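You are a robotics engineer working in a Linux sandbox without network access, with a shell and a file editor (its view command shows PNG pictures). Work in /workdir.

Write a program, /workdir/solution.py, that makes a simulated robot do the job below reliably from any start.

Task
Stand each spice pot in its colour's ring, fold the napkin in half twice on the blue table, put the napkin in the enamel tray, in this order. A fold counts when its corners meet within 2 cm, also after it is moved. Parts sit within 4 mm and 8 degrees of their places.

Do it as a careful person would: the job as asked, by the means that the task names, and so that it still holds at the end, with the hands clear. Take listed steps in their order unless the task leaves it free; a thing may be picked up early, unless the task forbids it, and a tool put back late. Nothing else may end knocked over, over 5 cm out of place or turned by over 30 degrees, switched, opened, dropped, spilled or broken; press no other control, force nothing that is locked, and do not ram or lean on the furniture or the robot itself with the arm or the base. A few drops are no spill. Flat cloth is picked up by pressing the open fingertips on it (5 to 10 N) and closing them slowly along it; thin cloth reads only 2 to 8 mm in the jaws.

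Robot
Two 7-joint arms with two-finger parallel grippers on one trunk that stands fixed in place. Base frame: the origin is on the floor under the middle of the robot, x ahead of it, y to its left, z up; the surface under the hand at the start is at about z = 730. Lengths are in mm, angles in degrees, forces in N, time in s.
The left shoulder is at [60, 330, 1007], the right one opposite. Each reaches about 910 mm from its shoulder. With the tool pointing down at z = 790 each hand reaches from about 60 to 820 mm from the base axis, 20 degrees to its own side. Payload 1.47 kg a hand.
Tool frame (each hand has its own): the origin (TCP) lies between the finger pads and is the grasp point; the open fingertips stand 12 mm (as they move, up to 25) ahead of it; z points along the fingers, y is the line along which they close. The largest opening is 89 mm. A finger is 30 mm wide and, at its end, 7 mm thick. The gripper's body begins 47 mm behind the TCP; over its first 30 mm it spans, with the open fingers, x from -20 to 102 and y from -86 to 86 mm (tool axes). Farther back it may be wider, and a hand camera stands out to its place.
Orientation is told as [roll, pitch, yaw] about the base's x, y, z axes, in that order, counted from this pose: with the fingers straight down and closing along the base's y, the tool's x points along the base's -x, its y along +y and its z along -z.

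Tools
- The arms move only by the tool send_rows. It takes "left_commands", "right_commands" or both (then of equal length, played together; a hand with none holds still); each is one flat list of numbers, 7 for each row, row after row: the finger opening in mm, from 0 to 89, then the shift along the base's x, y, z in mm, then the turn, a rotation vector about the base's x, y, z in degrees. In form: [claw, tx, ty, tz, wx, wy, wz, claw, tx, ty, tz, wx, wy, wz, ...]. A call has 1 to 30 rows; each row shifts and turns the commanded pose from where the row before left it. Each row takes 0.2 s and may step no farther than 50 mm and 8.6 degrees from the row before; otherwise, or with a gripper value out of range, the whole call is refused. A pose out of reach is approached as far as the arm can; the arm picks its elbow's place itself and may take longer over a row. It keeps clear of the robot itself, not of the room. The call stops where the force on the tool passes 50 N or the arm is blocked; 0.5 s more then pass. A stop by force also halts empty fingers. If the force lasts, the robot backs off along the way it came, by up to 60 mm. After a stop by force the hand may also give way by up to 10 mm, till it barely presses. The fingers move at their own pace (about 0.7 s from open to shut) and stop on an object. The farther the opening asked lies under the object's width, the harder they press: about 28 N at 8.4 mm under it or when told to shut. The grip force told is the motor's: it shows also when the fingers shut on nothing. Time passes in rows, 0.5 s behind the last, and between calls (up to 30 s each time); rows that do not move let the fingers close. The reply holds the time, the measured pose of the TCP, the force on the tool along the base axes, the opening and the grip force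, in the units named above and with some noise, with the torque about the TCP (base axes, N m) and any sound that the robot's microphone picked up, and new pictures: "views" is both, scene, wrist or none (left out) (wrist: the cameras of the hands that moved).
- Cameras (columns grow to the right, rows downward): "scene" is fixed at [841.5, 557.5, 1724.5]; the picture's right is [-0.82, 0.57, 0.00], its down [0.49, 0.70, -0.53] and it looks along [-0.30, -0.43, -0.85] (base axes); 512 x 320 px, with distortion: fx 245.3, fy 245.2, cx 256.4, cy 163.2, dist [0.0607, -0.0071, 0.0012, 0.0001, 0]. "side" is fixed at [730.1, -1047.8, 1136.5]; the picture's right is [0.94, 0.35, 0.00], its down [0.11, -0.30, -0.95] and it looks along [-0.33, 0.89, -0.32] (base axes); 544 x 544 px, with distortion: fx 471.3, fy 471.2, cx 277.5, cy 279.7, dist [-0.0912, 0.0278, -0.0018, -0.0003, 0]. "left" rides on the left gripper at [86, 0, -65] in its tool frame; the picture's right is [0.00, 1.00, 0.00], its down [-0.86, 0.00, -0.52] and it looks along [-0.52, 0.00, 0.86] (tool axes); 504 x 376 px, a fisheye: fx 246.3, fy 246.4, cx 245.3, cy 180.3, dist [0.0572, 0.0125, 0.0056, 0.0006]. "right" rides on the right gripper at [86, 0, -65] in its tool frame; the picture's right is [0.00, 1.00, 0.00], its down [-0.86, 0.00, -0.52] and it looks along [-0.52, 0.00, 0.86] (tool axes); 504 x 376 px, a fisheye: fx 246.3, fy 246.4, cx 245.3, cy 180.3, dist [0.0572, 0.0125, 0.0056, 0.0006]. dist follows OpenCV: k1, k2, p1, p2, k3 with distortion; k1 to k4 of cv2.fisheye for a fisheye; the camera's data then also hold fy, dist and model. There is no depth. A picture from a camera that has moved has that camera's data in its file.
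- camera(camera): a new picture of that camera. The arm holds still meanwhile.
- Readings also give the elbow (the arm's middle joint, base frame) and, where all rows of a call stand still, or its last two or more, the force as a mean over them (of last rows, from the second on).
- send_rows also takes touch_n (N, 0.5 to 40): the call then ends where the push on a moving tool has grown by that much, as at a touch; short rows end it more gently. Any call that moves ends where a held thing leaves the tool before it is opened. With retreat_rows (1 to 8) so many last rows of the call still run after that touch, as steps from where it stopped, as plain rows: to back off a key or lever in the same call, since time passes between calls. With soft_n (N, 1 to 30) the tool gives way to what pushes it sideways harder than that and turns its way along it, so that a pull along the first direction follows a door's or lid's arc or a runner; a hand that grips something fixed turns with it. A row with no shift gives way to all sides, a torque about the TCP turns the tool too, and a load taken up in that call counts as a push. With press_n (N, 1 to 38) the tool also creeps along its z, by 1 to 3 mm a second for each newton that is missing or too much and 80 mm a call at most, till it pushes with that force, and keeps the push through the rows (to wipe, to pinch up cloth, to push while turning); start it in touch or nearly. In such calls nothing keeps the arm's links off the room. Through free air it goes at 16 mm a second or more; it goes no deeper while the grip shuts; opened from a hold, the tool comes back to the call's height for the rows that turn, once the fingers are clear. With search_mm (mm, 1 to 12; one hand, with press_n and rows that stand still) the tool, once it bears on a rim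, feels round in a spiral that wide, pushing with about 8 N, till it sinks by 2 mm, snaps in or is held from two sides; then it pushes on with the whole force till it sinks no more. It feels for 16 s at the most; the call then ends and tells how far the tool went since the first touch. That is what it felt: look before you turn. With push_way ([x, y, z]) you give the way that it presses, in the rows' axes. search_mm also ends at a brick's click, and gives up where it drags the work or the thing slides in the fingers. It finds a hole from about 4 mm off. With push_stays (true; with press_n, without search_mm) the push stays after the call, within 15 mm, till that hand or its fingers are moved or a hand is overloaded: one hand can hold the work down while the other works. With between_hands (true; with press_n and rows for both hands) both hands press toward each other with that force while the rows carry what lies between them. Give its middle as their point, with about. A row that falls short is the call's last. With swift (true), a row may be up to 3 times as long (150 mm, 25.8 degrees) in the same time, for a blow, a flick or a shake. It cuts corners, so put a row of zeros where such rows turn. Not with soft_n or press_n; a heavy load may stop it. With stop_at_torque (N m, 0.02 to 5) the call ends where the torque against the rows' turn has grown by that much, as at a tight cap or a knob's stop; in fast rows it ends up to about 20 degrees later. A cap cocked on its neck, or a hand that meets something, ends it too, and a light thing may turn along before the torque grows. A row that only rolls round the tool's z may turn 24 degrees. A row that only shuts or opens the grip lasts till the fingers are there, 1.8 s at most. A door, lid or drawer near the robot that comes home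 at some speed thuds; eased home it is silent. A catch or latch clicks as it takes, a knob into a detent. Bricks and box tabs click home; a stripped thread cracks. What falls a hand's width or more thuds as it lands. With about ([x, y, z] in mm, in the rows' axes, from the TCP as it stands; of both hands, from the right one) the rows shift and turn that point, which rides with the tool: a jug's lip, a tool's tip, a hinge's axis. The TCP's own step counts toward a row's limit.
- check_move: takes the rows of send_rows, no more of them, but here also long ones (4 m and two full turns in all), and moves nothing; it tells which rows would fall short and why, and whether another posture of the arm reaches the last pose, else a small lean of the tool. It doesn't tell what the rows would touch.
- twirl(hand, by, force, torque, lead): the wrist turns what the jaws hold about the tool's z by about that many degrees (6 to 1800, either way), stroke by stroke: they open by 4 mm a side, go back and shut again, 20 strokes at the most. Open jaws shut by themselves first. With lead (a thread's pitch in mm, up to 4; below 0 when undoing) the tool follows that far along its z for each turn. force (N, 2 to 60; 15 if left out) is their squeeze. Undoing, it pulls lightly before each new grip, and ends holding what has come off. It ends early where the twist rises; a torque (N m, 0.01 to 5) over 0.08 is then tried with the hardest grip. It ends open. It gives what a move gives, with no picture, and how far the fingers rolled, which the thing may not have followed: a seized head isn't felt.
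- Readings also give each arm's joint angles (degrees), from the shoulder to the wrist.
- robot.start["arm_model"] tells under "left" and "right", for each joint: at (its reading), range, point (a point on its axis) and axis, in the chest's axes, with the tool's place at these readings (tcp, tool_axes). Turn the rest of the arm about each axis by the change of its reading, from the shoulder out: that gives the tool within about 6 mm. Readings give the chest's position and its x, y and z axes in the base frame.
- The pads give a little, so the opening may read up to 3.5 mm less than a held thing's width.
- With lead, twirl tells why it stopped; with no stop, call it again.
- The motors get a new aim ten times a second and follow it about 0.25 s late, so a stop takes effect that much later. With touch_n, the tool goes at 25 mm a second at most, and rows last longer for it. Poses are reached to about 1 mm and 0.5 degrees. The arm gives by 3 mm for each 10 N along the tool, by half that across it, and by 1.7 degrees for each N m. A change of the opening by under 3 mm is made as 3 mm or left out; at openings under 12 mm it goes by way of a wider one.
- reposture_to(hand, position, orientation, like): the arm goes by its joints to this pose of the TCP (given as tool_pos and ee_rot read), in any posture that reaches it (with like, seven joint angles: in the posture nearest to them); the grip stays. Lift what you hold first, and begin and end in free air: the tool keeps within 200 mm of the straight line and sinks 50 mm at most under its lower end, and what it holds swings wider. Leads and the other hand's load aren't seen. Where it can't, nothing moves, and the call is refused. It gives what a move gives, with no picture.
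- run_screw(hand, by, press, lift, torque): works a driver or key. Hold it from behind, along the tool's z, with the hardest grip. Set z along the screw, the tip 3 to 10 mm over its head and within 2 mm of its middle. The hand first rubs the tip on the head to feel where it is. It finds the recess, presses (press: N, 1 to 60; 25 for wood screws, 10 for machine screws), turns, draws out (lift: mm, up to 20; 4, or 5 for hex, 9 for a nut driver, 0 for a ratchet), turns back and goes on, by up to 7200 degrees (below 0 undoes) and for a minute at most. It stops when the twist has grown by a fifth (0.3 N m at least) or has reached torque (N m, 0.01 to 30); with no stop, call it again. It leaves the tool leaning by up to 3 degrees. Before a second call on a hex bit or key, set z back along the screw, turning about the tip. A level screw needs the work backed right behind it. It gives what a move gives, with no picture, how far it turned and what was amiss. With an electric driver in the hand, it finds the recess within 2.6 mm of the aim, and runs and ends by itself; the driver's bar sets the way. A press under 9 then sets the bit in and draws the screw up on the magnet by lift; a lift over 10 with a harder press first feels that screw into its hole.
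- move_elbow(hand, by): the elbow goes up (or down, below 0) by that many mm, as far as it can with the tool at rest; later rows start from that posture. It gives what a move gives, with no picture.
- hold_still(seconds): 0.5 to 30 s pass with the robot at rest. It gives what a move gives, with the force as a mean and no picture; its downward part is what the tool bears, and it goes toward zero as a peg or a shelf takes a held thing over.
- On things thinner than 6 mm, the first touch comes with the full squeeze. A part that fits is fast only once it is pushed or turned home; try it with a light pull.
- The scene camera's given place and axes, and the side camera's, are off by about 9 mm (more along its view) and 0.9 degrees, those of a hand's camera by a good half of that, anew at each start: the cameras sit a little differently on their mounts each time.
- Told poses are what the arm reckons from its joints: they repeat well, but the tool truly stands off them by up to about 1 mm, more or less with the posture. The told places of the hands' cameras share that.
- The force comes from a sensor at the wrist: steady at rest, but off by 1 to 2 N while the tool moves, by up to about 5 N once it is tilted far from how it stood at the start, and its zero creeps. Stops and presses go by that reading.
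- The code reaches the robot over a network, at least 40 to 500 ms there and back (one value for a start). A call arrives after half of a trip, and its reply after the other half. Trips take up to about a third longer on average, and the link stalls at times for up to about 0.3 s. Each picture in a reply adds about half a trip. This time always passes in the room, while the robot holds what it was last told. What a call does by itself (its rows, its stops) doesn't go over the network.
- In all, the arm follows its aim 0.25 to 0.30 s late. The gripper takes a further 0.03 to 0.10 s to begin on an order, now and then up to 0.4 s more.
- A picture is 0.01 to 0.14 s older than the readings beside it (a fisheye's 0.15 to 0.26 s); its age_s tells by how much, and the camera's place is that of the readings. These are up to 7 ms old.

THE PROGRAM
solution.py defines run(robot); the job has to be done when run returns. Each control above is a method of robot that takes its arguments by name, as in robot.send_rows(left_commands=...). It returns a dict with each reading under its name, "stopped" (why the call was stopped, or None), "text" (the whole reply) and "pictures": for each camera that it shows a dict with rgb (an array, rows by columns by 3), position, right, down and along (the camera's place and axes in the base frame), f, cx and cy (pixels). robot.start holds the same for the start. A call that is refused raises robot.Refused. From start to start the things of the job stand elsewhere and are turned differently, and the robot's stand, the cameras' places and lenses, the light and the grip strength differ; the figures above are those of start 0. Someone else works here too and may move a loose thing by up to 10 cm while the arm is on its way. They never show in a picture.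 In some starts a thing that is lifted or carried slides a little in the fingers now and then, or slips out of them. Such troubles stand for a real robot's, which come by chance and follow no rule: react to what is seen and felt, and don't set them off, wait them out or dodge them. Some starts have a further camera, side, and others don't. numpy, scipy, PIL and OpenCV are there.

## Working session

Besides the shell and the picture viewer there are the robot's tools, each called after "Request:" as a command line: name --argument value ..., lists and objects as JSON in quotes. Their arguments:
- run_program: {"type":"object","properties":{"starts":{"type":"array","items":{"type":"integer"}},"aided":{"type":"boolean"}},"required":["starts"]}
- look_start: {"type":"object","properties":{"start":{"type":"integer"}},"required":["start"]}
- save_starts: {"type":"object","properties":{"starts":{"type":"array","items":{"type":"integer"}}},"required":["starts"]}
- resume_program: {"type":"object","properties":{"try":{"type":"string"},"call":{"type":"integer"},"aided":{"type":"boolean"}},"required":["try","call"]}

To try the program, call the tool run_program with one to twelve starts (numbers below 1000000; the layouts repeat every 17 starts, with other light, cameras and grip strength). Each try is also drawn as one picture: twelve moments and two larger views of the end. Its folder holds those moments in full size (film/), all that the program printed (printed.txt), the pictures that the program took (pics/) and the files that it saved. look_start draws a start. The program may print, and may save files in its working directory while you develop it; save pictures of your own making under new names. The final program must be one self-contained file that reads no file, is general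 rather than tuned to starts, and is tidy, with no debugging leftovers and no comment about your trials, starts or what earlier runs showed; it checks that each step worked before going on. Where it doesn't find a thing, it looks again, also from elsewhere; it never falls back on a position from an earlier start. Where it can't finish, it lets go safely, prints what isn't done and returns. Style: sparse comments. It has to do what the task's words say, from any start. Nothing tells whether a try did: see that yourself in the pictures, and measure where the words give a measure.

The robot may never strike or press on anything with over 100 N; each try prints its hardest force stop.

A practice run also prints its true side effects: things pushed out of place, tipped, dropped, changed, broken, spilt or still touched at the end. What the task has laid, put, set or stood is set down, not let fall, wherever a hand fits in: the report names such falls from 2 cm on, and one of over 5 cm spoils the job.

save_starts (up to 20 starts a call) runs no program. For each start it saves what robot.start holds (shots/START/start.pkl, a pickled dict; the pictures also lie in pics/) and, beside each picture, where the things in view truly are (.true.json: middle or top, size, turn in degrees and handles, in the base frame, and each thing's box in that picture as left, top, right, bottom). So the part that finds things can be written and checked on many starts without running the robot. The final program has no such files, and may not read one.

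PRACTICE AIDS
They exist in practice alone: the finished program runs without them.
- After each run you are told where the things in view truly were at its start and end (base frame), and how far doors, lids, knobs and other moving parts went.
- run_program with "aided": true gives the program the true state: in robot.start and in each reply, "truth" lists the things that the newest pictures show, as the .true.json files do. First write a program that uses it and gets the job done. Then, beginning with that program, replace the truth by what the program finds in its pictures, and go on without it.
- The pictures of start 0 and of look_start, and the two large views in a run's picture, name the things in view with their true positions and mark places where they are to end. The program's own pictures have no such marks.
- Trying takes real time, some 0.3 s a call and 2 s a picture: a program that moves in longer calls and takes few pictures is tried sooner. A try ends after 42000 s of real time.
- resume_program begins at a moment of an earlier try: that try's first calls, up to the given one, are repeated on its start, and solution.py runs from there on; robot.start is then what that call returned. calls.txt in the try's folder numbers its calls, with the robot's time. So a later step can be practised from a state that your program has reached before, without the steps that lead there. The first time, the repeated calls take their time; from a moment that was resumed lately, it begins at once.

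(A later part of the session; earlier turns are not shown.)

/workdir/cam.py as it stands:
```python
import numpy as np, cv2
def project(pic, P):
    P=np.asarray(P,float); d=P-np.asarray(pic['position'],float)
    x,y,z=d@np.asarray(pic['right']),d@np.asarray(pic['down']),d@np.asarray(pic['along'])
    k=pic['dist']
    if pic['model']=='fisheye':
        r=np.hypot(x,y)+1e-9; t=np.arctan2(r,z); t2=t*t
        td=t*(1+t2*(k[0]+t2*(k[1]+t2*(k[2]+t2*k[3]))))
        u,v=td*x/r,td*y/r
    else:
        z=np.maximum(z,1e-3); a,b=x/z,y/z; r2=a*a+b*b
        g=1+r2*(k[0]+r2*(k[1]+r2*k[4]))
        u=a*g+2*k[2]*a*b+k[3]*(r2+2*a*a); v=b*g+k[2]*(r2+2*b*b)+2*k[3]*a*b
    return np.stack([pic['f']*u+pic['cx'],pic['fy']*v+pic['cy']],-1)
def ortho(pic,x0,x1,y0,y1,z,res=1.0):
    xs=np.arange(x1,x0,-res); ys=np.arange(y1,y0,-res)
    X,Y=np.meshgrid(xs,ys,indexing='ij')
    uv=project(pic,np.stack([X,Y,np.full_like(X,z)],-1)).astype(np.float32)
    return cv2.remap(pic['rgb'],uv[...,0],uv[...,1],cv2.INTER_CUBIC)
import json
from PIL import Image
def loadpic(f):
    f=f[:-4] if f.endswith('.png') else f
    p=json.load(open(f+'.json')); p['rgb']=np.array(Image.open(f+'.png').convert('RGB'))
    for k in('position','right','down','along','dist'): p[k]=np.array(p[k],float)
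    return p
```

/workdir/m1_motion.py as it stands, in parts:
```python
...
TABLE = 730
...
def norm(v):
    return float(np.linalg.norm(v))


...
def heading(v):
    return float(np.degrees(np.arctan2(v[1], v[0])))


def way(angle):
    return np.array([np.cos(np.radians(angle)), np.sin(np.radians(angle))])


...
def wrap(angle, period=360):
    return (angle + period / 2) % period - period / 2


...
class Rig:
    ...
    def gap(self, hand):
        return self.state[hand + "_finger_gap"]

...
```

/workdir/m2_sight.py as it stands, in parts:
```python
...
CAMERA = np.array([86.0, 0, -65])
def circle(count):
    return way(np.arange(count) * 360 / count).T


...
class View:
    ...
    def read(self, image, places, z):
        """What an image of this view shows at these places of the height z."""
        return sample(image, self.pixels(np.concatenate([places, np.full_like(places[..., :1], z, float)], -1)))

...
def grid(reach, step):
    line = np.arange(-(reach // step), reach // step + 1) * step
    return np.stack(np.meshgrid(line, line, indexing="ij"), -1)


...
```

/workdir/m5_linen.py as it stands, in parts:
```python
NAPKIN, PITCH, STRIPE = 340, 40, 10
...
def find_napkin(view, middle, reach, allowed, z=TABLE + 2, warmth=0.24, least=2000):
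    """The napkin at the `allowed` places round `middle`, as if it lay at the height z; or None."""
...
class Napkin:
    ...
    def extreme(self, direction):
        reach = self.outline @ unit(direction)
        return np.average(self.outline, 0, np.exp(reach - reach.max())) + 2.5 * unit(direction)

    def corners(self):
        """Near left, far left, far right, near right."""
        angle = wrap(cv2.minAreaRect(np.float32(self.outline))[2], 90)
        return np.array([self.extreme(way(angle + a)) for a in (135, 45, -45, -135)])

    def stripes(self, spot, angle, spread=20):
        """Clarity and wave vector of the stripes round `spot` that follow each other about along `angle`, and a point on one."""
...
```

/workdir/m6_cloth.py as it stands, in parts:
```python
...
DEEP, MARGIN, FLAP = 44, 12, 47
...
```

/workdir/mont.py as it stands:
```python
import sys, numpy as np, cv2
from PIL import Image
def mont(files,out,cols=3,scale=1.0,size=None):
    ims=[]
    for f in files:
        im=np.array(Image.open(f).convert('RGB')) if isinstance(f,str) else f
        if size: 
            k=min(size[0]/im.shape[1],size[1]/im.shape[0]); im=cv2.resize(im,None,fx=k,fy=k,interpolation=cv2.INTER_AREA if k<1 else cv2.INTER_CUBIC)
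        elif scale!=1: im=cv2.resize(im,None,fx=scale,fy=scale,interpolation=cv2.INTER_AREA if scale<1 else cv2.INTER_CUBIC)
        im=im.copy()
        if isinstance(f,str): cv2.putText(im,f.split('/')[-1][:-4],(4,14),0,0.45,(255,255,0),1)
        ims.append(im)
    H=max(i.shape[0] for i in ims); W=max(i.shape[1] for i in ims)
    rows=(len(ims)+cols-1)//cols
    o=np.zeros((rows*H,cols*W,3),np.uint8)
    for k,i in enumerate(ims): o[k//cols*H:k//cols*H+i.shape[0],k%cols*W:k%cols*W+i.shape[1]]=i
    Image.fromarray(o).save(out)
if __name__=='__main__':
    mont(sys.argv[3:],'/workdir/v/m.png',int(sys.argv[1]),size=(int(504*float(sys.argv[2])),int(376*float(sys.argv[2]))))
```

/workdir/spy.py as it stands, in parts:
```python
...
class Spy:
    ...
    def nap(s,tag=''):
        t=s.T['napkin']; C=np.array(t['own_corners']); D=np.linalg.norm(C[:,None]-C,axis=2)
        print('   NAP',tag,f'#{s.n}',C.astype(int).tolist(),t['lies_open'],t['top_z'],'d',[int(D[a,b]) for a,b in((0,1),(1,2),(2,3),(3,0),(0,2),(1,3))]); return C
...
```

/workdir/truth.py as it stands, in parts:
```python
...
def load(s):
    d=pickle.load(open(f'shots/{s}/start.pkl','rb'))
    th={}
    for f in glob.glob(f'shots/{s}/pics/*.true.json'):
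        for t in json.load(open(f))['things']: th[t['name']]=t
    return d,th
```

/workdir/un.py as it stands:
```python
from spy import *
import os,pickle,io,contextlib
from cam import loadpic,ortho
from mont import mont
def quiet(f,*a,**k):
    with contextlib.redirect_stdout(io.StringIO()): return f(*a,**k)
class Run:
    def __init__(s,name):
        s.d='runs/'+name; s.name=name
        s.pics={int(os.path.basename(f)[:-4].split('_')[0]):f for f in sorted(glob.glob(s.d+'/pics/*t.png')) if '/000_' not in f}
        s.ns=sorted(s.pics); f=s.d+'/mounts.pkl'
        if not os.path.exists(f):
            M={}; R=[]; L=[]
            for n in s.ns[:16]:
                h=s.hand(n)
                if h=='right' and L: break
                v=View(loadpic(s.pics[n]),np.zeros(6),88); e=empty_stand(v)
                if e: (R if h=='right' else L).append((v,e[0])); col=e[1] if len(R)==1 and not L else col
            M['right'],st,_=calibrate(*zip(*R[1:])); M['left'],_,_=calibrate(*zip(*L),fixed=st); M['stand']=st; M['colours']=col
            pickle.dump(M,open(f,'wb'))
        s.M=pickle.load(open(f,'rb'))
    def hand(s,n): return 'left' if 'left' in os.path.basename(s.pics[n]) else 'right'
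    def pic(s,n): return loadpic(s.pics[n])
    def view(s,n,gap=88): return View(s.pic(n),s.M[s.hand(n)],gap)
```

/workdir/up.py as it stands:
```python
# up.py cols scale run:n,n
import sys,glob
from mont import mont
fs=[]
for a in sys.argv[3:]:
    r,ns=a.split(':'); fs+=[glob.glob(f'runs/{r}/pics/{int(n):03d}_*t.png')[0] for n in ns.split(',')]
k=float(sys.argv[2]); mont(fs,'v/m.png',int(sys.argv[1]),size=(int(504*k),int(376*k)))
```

View /workdir/v/m.png

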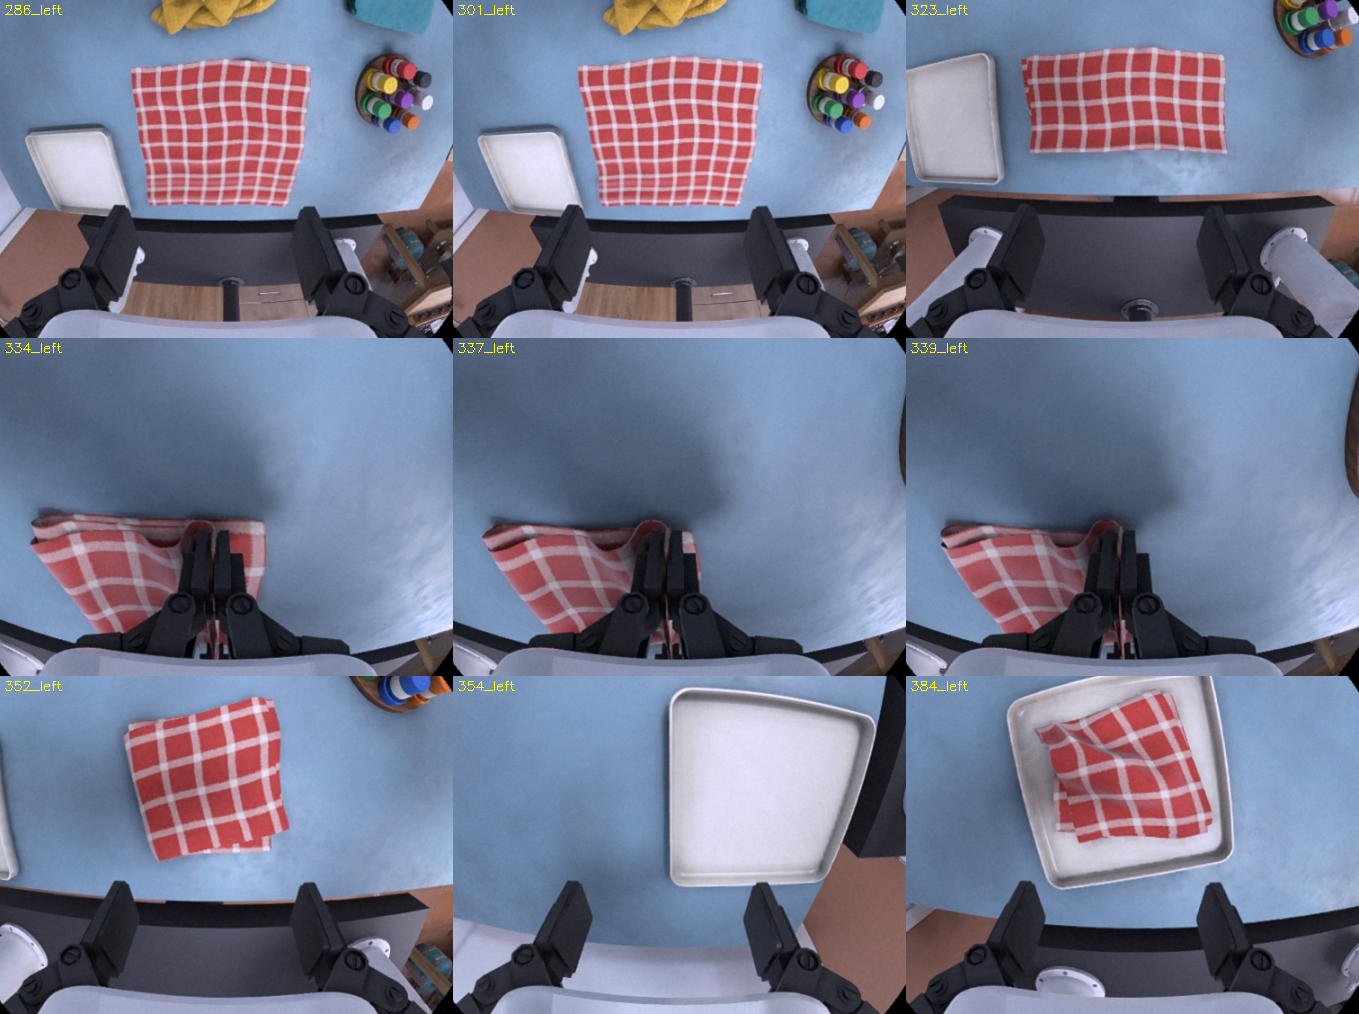

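```bash
cd /workdir && cat >> un.py <<'E'
def tool(p):
    R=np.array([p[k] for k in('right','down','along')],float).T@np.array([[0,1,0],[-0.857,0,-0.515],[-0.515,0,0.857]]); return np.array(p['position'])-R@CAMERA,R
def lagshots(r):
    for i,n in enumerate(r.ns):
        if r.hand(n)=='left':
            P,R=tool(json.load(open(r.pics[n][:-4]+'.json')))
            if P[2]<780: yield n,r.ns[i-1],(P+25*R[:,2])[:2],heading(R[:,0])
E
cat > t30.py <<'E'
from un import *
for k in range(2000,2012):
    r=Run(f'115_start{k}'); last=None
    for n,prev,tip,a in lagshots(r):
        inward=np.array([-way(a),way(a+90)])
        if prev!=last:
            v=r.view(prev); nap=find_napkin(v,tip+[-80,120],300,lambda p:np.linalg.norm(p-r.M['stand'][:2],axis=-1)>85); corner0=nap.corners()[2]
        last=n; v=r.view(n,3); corner=corner0
        below = find_napkin(v, tip - 50 * inward[1], 65, lambda p: ((tip - p) @ inward[1] > 10), least=300)
        above = find_napkin(v, tip + [-30, 100] @ inward, 110, lambda p: ((p - tip) @ inward[1] > 10), TABLE + 7, least=500)
        if below: corner = below.extreme(-inward.sum(0))
        off=inward @ (tip - corner); short = off - [MARGIN - 2, FLAP - 2]
        bc = 2 * ((above.outline - corner) @ inward[1]).max() - NAPKIN - 25
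        rough=(short[1]+bc)/2; cl,w,s=above.stripes(tip + [8, 30] @ inward, heading(inward[1]), 10)
        cl2,w2,s2=above.stripes(tip + [8, 30] @ inward, heading(inward[1]), 30)
        print(k,n,'moved',inward@(corner-corner0),'off',off,'tip',round(short[1]),'crease',round(bc),'->',round(rough+wrap(inward[1]@(s-corner)-15-rough,40)),round(cl,2),'ang',round(wrap(heading(w2)-heading(inward[1]))),round(1/norm(w2)),round(cl2,2))
E
python3 t30.py; python3 up.py 3 0.9 115_start2006:381,396,418,429,431,433,445
```

```text
2000 339 moved [12.1  4.1] off [ 4.7 44. ] tip -1 crease -4 -> -16 0.16 ang -24 35 0.16
2000 341 moved [11.6  2.6] off [10.2 59.5] tip 14 crease 5 -> -2 0.19 ang -20 39 0.2
2001 347 moved [ 2.5 10.4] off [14.3 36. ] tip -9 crease -17 -> -13 0.3 ang -14 37 0.3
2001 349 moved [10.   1.2] off [ 3.3 59.2] tip 14 crease -3 -> 11 0.23 ang -26 36 0.25
2001 351 moved [11.7 -3.2] off [ 6.6 48.4] tip 3 crease -14 -> -4 0.3 ang -12 40 0.3
2001 353 moved [11.4 -2.4] off [ 9.6 49.5] tip 5 crease -13 -> -4 0.28 ang -18 35 0.3
2002 332 moved [ 0.5 10.1] off [20.1 35.4] tip -10 crease -18 -> -7 0.29 ang -12 38 0.29
2002 335 moved [ 1.7 21.2] off [16.4 39.7] tip -5 crease -10 -> 0 0.29 ang -6 38 0.29
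2003 330 moved [ 8.1 12.3] off [10.6 33. ] tip -12 crease -20 -> -4 0.3 ang -10 35 0.3
2003 332 moved [14.3 17.9] off [ 4.3 36. ] tip -9 crease -23 -> -2 0.29 ang -12 35 0.29
2003 335 moved [10.8 12.5] off [12.7 38.7] tip -6 crease -14 -> 3 0.28 ang -12 35 0.28
2004 898 moved [ 2.5 15.3] off [13.1 30.6] tip -14 crease -16 -> -19 0.3 ang -8 35 0.3
2004 900 moved [ 2.2 26.6] off [12.9 39.3] tip -6 crease -8 -> 0 0.3 ang -2 35 0.3
2005 332 moved [-2.2  8.5] off [18.9 38.7] tip -6 crease 11 -> -5 0.33 ang -6 38 0.33
2005 334 moved [-2.4 11.4] off [11.8 40.6] tip -4 crease 11 -> -3 0.33 ang -4 42 0.33
2006 429 moved [1.9 5.9] off [15.7 42. ] tip -3 crease -7 -> -6 0.25 ang -18 35 0.25
2006 431 moved [3.9 5. ] off [ 9.8 44.6] tip 0 crease -6 -> 6 0.23 ang -30 35 0.25
2006 433 moved [6.1 4.6] off [ 8.  39.4] tip -6 crease -16 -> -1 0.26 ang 12 42 0.26
2006 566 moved [7.1 8. ] off [ 9.9 40. ] tip -5 crease -14 -> -10 0.29 ang -2 35 0.29
2006 568 moved [ 5.9 10.5] off [12.1 45.6] tip 1 crease 6 -> -3 0.27 ang -18 35 0.28
2006 570 moved [ 2.3 13.3] off [13.5 46.4] tip 1 crease 7 -> -3 0.32 ang -12 35 0.32
2006 728 moved [9.5 0.6] off [ 7.8 46.9] tip 2 crease 19 -> -1 0.29 ang 10 35 0.29
2006 731 moved [0. 0.] off [19.7 34.9] tip -10 crease 8 -> -14 0.25 ang 10 35 0.25
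2006 733 moved [0. 0.] off [11.8 32.6] tip -12 crease 6 -> -9 0.31 ang 12 35 0.31
2007 347 moved [7.3 2.7] off [ 9.4 44.4] tip -1 crease -15 -> -16 0.26 ang -18 36 0.27
2007 349 moved [12.2 -1.4] off [ 6.2 64.1] tip 19 crease -2 -> 2 0.26 ang -20 38 0.28
2008 436 moved [5.5 1.5] off [ 9.7 45.4] tip 0 crease 18 -> 2 0.28 ang -10 40 0.28
2009 455 moved [3.9 6.2] off [11.4 40.2] tip -5 crease -14 -> -12 0.31 ang -12 37 0.31
2009 457 moved [11.9  1.8] off [ 5.2 57.3] tip 12 crease -7 -> 0 0.27 ang -20 35 0.3
2009 459 moved [10.3  2.8] off [ 8.1 54.7] tip 10 crease -9 -> 0 0.28 ang -16 35 0.3
2010 526 moved [-1.5  9.8] off [18.2 36.4] tip -9 crease -14 -> -16 0.27 ang -14 37 0.28
2010 528 moved [3.8 5.4] off [ 8.6 50.9] tip 6 crease -7 -> -2 0.29 ang -14 35 0.29
2011 334 moved [0. 0.] off [17.1 47.4] tip 2 crease 28 -> 12 0.21 ang -8 35 0.21
2011 337 moved [0. 0.] off [11.5 37.2] tip -8 crease 0 -> 5 0.22 ang 6 35 0.22
2011 339 moved [0. 0.] off [ 9.2 32.8] tip -12 crease -15 -> -3 0.18 ang 4 35 0.18
```

View /workdir/v/m.png

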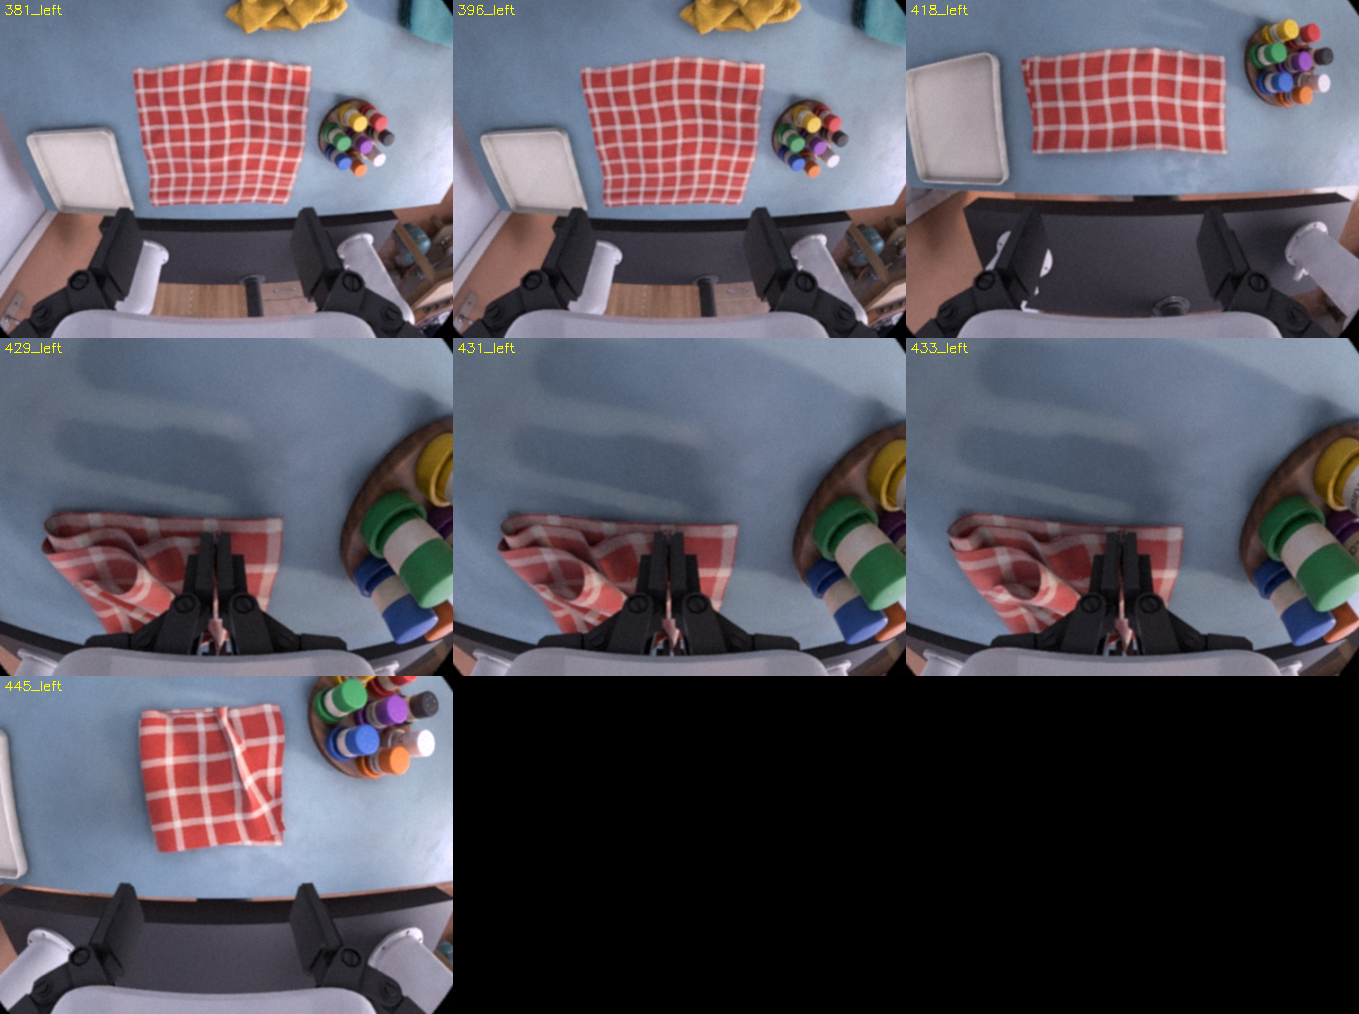

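```bash
cd /workdir && cat > t31.py <<'E'
from un import *
np.set_printoptions(precision=2); ims=[]
for k in range(2000,2012):
    r=Run(f'115_start{k}')
    for n,prev,tip,a in list(lagshots(r))[:1]:
        inward=np.array([-way(a),way(a+90)]); v=r.view(n,3)
        P=tip+[25,-24]@inward+grid(8,1); t=v.read(v.tint,P,732).reshape(-1,3); Q=tip+[25,-75]@inward+grid(8,1); q=v.read(v.tint,Q,732).reshape(-1,3)
        print(k,'red',np.percentile(t[:,0],[10,50,90]),'warm',np.percentile(t[:,0]-t[:,1],[10,50,90]),'table',np.percentile(q[:,0]-q[:,1],[10,50,90]),np.median(q,0))
        P=tip+grid(110,0.8)[::-1,::-1]+[-30,30]; im=np.uint8(v.read(v.image,P,732)).copy(); cv2.putText(im,f'{k} {n}',(3,12),0,0.4,(255,255,0)); ims.append(im[50:])
mont(ims,'v/m.png',4)
E
python3 t31.py
```

```text
2000 red [0.1  0.76 0.98] warm [0.11 0.85 1.1 ] table [0.01 0.02 0.02] [ 0.01 -0.01  0.03]
2001 red [0.12 0.41 0.92] warm [0.13 0.53 1.03] table [0.02 0.02 0.03] [0.02 0.   0.02]
2002 red [0.1 0.3 0.6] warm [0.08 0.4  0.69] table [0.01 0.02 0.03] [ 0.02 -0.    0.02]
2003 red [0.22 0.38 0.88] warm [0.34 0.49 0.98] table [0.03 0.03 0.05] [ 0.03 -0.01 -0.  ]
2004 red [0.1  0.29 0.73] warm [0.1  0.4  0.82] table [0.01 0.02 0.03] [ 0.01 -0.01  0.05]
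2005 red [0.15 0.34 0.83] warm [0.16 0.45 0.94] table [0.02 0.03 0.04] [ 0.02 -0.02  0.07]
2006 red [0.18 0.48 0.87] warm [0.25 0.62 0.97] table [-0.    0.01  0.03] [ 0.01  0.   -0.05]
2007 red [0.11 0.34 0.93] warm [0.14 0.4  1.04] table [0.04 0.06 0.49] [ 0.04 -0.01 -0.14]
2008 red [0.08 0.26 0.88] warm [0.09 0.26 0.99] table [0.03 0.04 0.05] [ 0.03 -0.01  0.05]
2009 red [0.13 0.63 0.87] warm [0.14 0.71 0.96] table [-0.    0.01  0.05] [ 0.01  0.   -0.12]
2010 red [0.23 0.42 0.85] warm [0.26 0.59 1.  ] table [0.05 0.06 0.07] [ 0.02 -0.04  0.1 ]
2011 red [0.34 0.44 0.88] warm [0.45 0.55 1.  ] table [0.02 0.03 0.03] [ 0.02 -0.    0.01]
```

View /workdir/v/m.png

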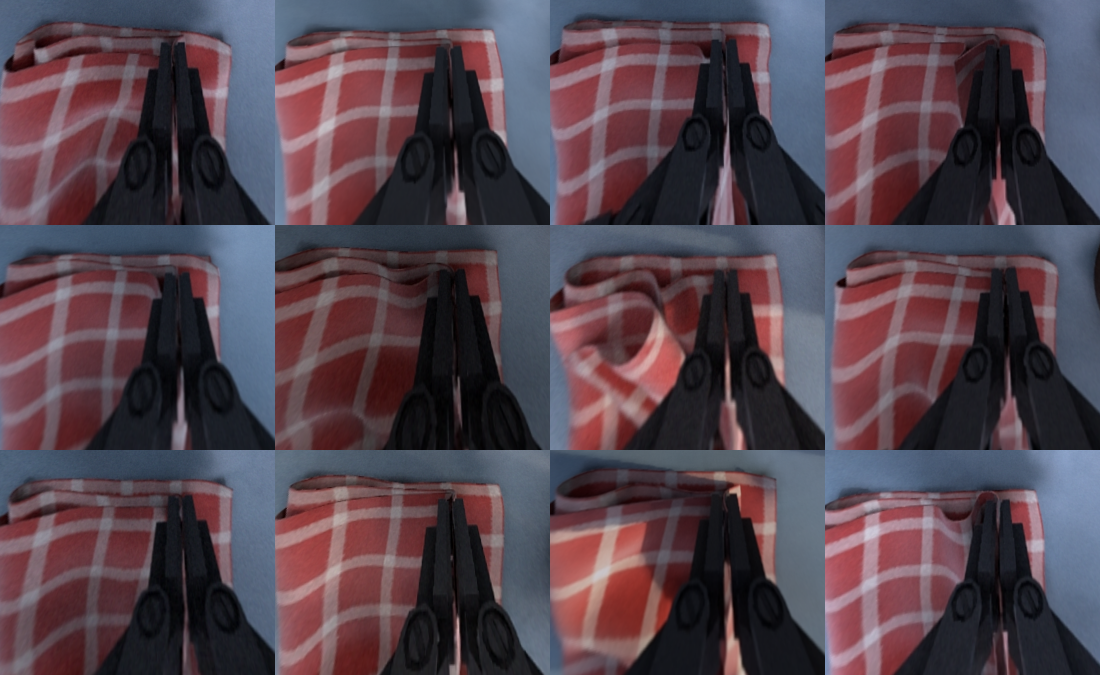

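```bash
cd /workdir && cat > fin.py <<'E'
import numpy as np,re,glob,pickle,sys
np.set_printoptions(precision=1,suppress=True,linewidth=200)
R115={2000:(-104,[(565,164),(566,170),(561,162),(564,165)]),2001:(-115,[(691,313),(680,310),(684,316),(686,315)]),2002:(-89,[(610,244),(607,236),(605,232),(607,239)]),2003:(-98,[(764,109),(749,96),(754,97),(752,104)]),2004:(-99,[(714,229),(710,225),(713,217),(721,216)]),2005:(-88,[(604,199),(599,190),(598,190),(601,197)]),2007:(-70,[(578,212),(579,209),(580,210),(580,216)]),2008:(-103,[(577,43),(571,38),(584,31),(589,42)]),2009:(-54,[(741,344),(738,331),(739,335),(737,337)]),2010:(-86,[(572,290),(562,283),(563,284),(565,289)]),2011:(-64,[(801,387),(799,375),(773,390),(773,393)])}
def rows(D):
    out=[]
    for k,(yaw,C) in D.items():
        a=np.radians(yaw+90); C=np.array(C,float)[:,:2]@np.array([[np.cos(a),-np.sin(a)],[np.sin(a),np.cos(a)]])*[1,-1]
        o=np.r_[C[0]-C[1],C[2]-C[3],(C[0]+C[1]-C[2]-C[3])/2,np.linalg.norm(C[:,None]-C,axis=2).max()]; print(k,o.round()); out.append(o)
    out=np.array(out); out=out[out[:,-1]<25]; print('mean',out.mean(0)); print('sd  ',out.std(0))
print('u = outward across fold 2, v = outward across fold 1: c0-c1, c2-c3, top-bottom')
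if len(sys.argv)<2: rows(R115)
for pat in sys.argv[1:]:
    D={}
    for r in sorted(glob.glob(f'runs/{pat}*')):
        T=pickle.load(open(sorted(glob.glob(r+'/shot*.pkl'))[-1],'rb'))['truth']; D[r[5:]]=(T['linen tray']['yaw'],T['napkin']['own_corners'])
    rows(D)
E
python3 fin.py; python3 fin.py 113
```

```text
u = outward across fold 2, v = outward across fold 1: c0-c1, c2-c3, top-bottom
2000 [ 0.  6. -2.  4.  2. -4.  9.]
2001 [ 9. -7. -2. -0.  2.  3. 11.]
2002 [ 3. -8. -2.  7.  3. -4. 13.]
2003 [ 13. -15.   3.   7.   3.  -2.  20.]
2004 [  3.  -5.  -8.   0.  -7. -10.  15.]
2005 [ 5. -9. -3.  7.  2. -1. 11.]
2007 [ 0. -3. -2.  6. -2.  2.  7.]
2008 [  5.  -6.  -2.  12. -13.  -1.  18.]
2009 [10. -9.  0.  3.  2. -0. 13.]
2010 [10. -6. -2.  5.  3.  0. 12.]
2011 [  7. -10.  -1.   3.  20.  21.  32.]
mean [ 5.9 -6.2 -2.1  4.9 -0.5 -1.8 13. ]
sd   [4.2 5.1 2.6 3.3 5.1 3.5 3.7]
u = outward across fold 2, v = outward across fold 1: c0-c1, c2-c3, top-bottom
113_start34 [ 6. -7. -2.  7.  0.  4. 12.]
113_start35 [ 54. 103.  -5.  -5. -38. -40. 116.]
113_start36 [ 5. -9.  1.  3. -1. -2. 11.]
113_start37 [-1. -8. -5. 11. -3.  3. 13.]
113_start38 [ 10. -11.   0.  10.   6.  -2.  16.]
113_start39 [ 8. -6.  0. -3. -6.  4. 13.]
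113_start40 [ 6. -5. -0.  5.  2. -3. 10.]
113_start41 [ 9. -3. -4. 12.  6.  4. 13.]
113_start42 [ 3. -8. -2.  7. -4.  3. 13.]
113_start43 [10. -9. -1.  7.  2. -1. 13.]
113_start44 [ 13. -10.  -5.   5.   1.  -7.  17.]
113_start45 [ 2. -4. -4. 11.  6. -2. 13.]
mean [ 6.5 -7.3 -2.   6.7  0.9  0.1 13.1]
sd   [3.8 2.6 2.1 4.2 3.9 3.5 2.1]
```

```bash
cd /workdir && cat > t32.py <<'E'
import re,glob,sys
for r in sorted(glob.glob(sys.argv[1])):
    L=open(r+'/log.txt').read().split('\n')
    for i,l in enumerate(L):
        if 'offs see_half' in l:
            out=[];on=False
            for m in L[i+1:i+120]:
                if 'TROUBLE' in m or 'Trouble' in m: out.append('T');break
                if 'offs quartered' in m: out.append(m.split(' ',7)[7].replace(' ','')); break
                if 'press_n=9' in m: on=True
                g=re.findall(r'gap([\d.]+)',m)
                if on and len(g)==2 and float(g[0])<11 and len(out)<5: out.append('/'.join(g))
            print(r[5:],l.split(' ',7)[7].replace(' ','')[:-6],*out)
E
python3 t32.py 'runs/11[34]*'; cat > t33.py <<'E'
from un import *
ims=[]
for k in range(2000,2012):
    r=Run(f'115_start{k}')
    for n,prev,tip,a in list(lagshots(r))[:1]:
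        v=r.view(prev); nap=find_napkin(v,tip+[-80,120],300,lambda p:np.linalg.norm(p-r.M['stand'][:2],axis=-1)>85); c=nap.corners()[1]
        P=c+grid(110,0.8)[::-1,::-1]+[-80,-70]; im=np.uint8(v.read(v.image,P,732)).copy(); cv2.putText(im,f'{k} {n}',(3,12),0,0.4,(255,255,0)); cv2.circle(im,(50,38),2,(0,255,0)); ims.append(im[:,:200])
mont(ims,'v/m.png',6)
E
python3 t33.py
```

```text
113_start34 [[5,-16,-2],[3,-6,6]] 3.3/4.0 2.4/4.0 2.4/4.0 2.4/4.0 2.4/4.0 [[-2,-14,1],[-5,-15,0],[2,-7,2]]max16
113_start35 [[-36,1,5],[-2,7,11]] 1.9/10.8 1.9/10.3 1.9/10.3 1.9/10.3 1.9/10.3 [[-16,-28,0],[-60,96,1],[-2,3,7]]max132
113_start36 [[3,-5,1],[3,-1,8]] 4.4/6.1 3.7/3.7 3.7/3.7 3.7/3.7 3.7/3.7 [[-3,5,14],[-3,-2,11],[2,-2,4]]max15
113_start37 [[9,-11,-1],[2,-10,2]] 3.2/5.2 2.8/5.2 2.8/5.2 2.8/5.2 2.8/5.2 [[-6,-9,4],[-2,-16,3],[-1,-13,2]]max16
113_start38 [[7,-20,0],[3,-10,5]] 2.5/4.0 2.5/4.0 2.5/4.0 2.5/4.0 [[11,4,11],[4,-12,2],[2,-10,1]]max20
113_start39 [[4,-10,0],[5,6,0]] 8.7/3.2 8.4/3.2 8.7/3.2 8.7/3.2 [[1,-2,2],[-6,-12,0],[4,3,0]]max18
113_start40 [[2,-12,1],[5,-2,0]] 2.7/11.8 2.7/11.8 2.7/11.8 2.7/11.8 2.7/11.8 [[8,2,4],[4,-2,1],[3,-4,0]]max9
113_start41 [[0,-15,1],[3,-7,12]] 6.6/2.0 1.6/2.0 1.6/2.0 1.6/2.0 1.6/2.0 [[18,-8,2],[11,-8,1],[4,-11,1]]max20
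113_start42 [[5,-17,-1],[2,-3,12]] 6.5/1.9 1.9/1.9 1.9/1.9 1.9/1.9 1.9/1.9 [[-1,-7,5],[-4,-12,4],[2,-8,4]]max13
113_start43 [[-20,13,3],[8,9,1]] T
113_start43 [[7,-10,2],[3,-7,1]] 5.6/3.2 2.4/3.2 2.4/3.2 2.4/3.2 2.4/3.2 [[5,-3,6],[-1,-10,10],[2,-8,1]]max14
113_start44 [[-1,-20,4],[-3,-5,10]] 2.4/4.8 2.4/1.6 2.4/1.6 2.4/1.6 2.4/1.6 [[6,5,10],[-7,-3,3],[-3,-8,3]]max17
113_start45 [[13,-14,-1],[5,-8,2]] 6.4/3.6 3.2/3.2 2.8/3.2 2.4/3.2 2.4/3.2 [[8,-5,2],[10,-3,1],[2,-10,1]]max11
114_start522 [[4,-13,1],[1,-3,0]] 2.4/4.1 2.4/4.1 2.4/4.1 2.4/4.1 2.4/4.1 [[-2,-38,5],[-9,-38,0],[0,-5,1]]max39
114_start522 [[-8,19,-1],[-4,14,-10]] 2.7/3.6 2.7/2.4 2.7/2.4 2.7/2.4 2.7/2.4 [[-4,2,0],[-11,23,0],[-4,4,10]]max25
114_start523 [[7,-15,1],[4,-11,3]] 4.6/1.9 2.3/1.9 2.3/1.9 2.3/1.9 [[6,-16,5],[0,-19,2],[4,-12,2]]max19
114_start523 [[-21,27,2],[-10,4,0]] [[-6,8,-1],[-27,36,-1],[-3,14,7]]max45
114_start524 [[6,-18,0],[1,-9,0]] 3.6/2.1 2.3/2.1 2.3/2.1 2.3/2.1 [[2,-8,2],[-2,-8,1],[1,-10,0]]max10
114_start524 [[-11,17,0],[-11,17,-3]] 8.1/6.8 2.1/2.1 2.1/2.1 2.1/2.1 2.1/2.1 [[-10,9,0],[-17,29,-1],[3,14,3]]max34
114_start524 [[2,-34,-3],[5,-7,1]] T
114_start524 [[4,-22,0],[5,-8,1]] 6.0/2.1 2.1/2.1 2.1/2.1 2.1/2.1 2.1/2.1 [[8,2,3],[3,-3,3],[0,-10,1]]max15
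114_start613 [[6,-19,-1],[1,-11,4]] T
114_start613 [[10,-10,1],[7,-9,3]] 3.3/2.0 3.3/2.0 3.3/2.0 3.3/2.0 3.3/2.0 [[8,4,4],[-3,-4,12],[6,-9,3]]max16
114_start613 [[7,333,8],[4,335,3]] 5.9/3.5 2.4/3.5 2.4/3.3 2.4/3.3 2.4/3.3 [[3,-16,0],[-8,-32,0],[-2,-20,5]]max33
114_start627 [[7,-13,-3],[2,-5,11]] 2.4/1.5 2.4/1.5 2.4/1.5 2.4/1.5 [[6,-4,3],[3,-6,3],[2,-8,2]]max8
114_start627 [[4,339,-4],[11,319,4]] 2.7/6.9 2.4/5.7 2.4/3.3 2.4/3.3 2.4/3.3 [[24,-31,-1],[34,-62,1],[32,-60,7]]max71
114_start627 [[8,-339,1],[14,-338,0]] 6.0/3.3 2.1/2.4 2.1/2.1 2.1/2.1 2.1/2.1 [[29,-46,-9],[55,14,-12],[38,-6,-12]]max65
114_start627 [[1,336,0],[-19,317,-2]] 6.3/3.6 2.1/3.3 2.1/3.3 2.1/3.3 2.1/3.6 [[15,-44,-1],[11,-63,13],[-120,46,2]]max171
114_start627 [[5,13,0],[6,12,3]] 2.7/2.4 2.4/2.4 2.4/2.4 2.4/2.4 2.4/2.4 [[10,15,-1],[14,28,0],[5,-18,8]]max48
114_start628 [[2,-12,-1],[2,-1,7]] 2.3/3.6 2.3/3.6 2.3/3.6 2.3/3.6 [[7,-4,3],[6,-5,3],[1,-3,1]]max9
114_start628 [[7,335,-5],[-9,337,6]] 2.1/2.9 2.1/2.9 2.1/2.9 2.1/2.9 2.1/2.9 [[4,-11,4],[-2,-13,2],[-27,-5,10]]max32
114_start628 [[-6,24,0],[-16,44,-16]] T
114_start628 [[-12,18,0],[-6,18,-17]] 2.9/2.3 2.9/2.3 2.9/2.3 2.9/2.3 [[13,-11,-1],[1,6,-1],[13,-12,9]]max24
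```

View /workdir/v/m.png

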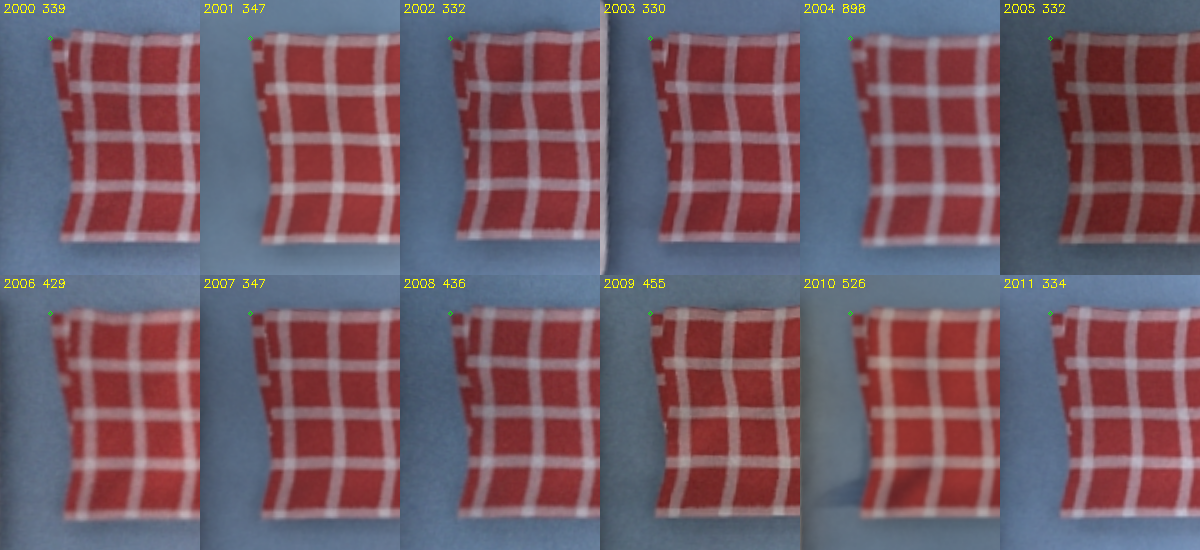

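```bash
cd /workdir && ls runs/115_start2009/pics | grep png | sed 's/.png//; s/_left/L/; s/_right//' | tr '\n' ' '; grep -n "def turn_back" -A14 m6_v4.bak; grep -n "turn_back" -B12 -A6 m7_v4.bak
```

```text
000L 000 000_scene 000_side 004 007 010 015 020 024 027 031L 033L 036L 038L 042 045 047 049 052 055 059 063 068 075 079 082 088 095 099 102 107 114 118 121 126 133 136 140 148 150 152 154 157 159 162 167 185 190 194 199 213 217 222 225 229 236 239 242 247 253 256 260 264 271 274 277 283 287 291 295 301 304 306 309L 311L 313L 315L 317L 320L 330L 354L 356L 367L 369L 392L 407L 422L 444L 455L 457L 459L 471L 474L 484L 486L 501L 503L 505L 515L 518 521 177:    def turn_back(self, spots, angle):
178-        """Opens the second fold again."""
179-        left = way(angle + 90)
180-        self.pinch(spots, [left] * 2)
181-        start = self.middle()
182-        self.carry([(start + s * left, TABLE + z, angle) for s, z in ((5, 35), (50, 100), (140, 125), (225, 85), (270, 25), (275, 10))], self.span())
183-        self.rig.grip(HANDS, 50)
184-
185-    def lay_alone(self, hand, middle):
186-        """One hand lays what it holds across the table."""
187-        rig = self.rig
188-        rig.move({hand: [rig.reaching(hand, middle + [0, SIDE[hand] * y], TABLE + z, SIDE[hand] * 90)
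189-                         for y, z in ((-130, 340), (-60, 280), (130, 40), (150, 8))]}, step=35)
190-
191-    def squeeze(self, corner, out, floor):
243-        for _ in range(5):
244-            arc = cloth.arc(spots.mean(0), heading(spots[0] - spots[1]))
245-            cloth.carry(path + arc, span)
246-            far, near = (AIM if lag is None else lag for lag in map(self.see_lag, HANDS, ways))
247-            misses = np.array([far, [far[0], np.clip(near[1], far[1] - 30, far[1] + 30)]]) - AIM
248-            if (np.abs(misses) < [[4.5, 4.5], [4.5, 7]]).all():
249-                break
250-            spots, path = spots - 0.85 * misses @ ways[0], arc[3::-1]
251-        cloth.sweep_edge(-left, span)
252-        napkin = self.see_napkin(spots.mean(0) + 30 * left, 260)
253-        need(napkin, "the napkin was not found")
254-        if not self.quartered(napkin, FAR_RIGHT):
255:            cloth.turn_back(spots - 10 * left, heading(-back))
256-            raise Trouble("the second fold's corners do not meet")
257-        self.tip = napkin.corners()[NEAR_LEFT]
258-
259-    def see_tip(self):
260-        """Notes where the folded napkin's closed corner is; gives the way it points."""
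261-        view = self.look(self.tip, 400)
```

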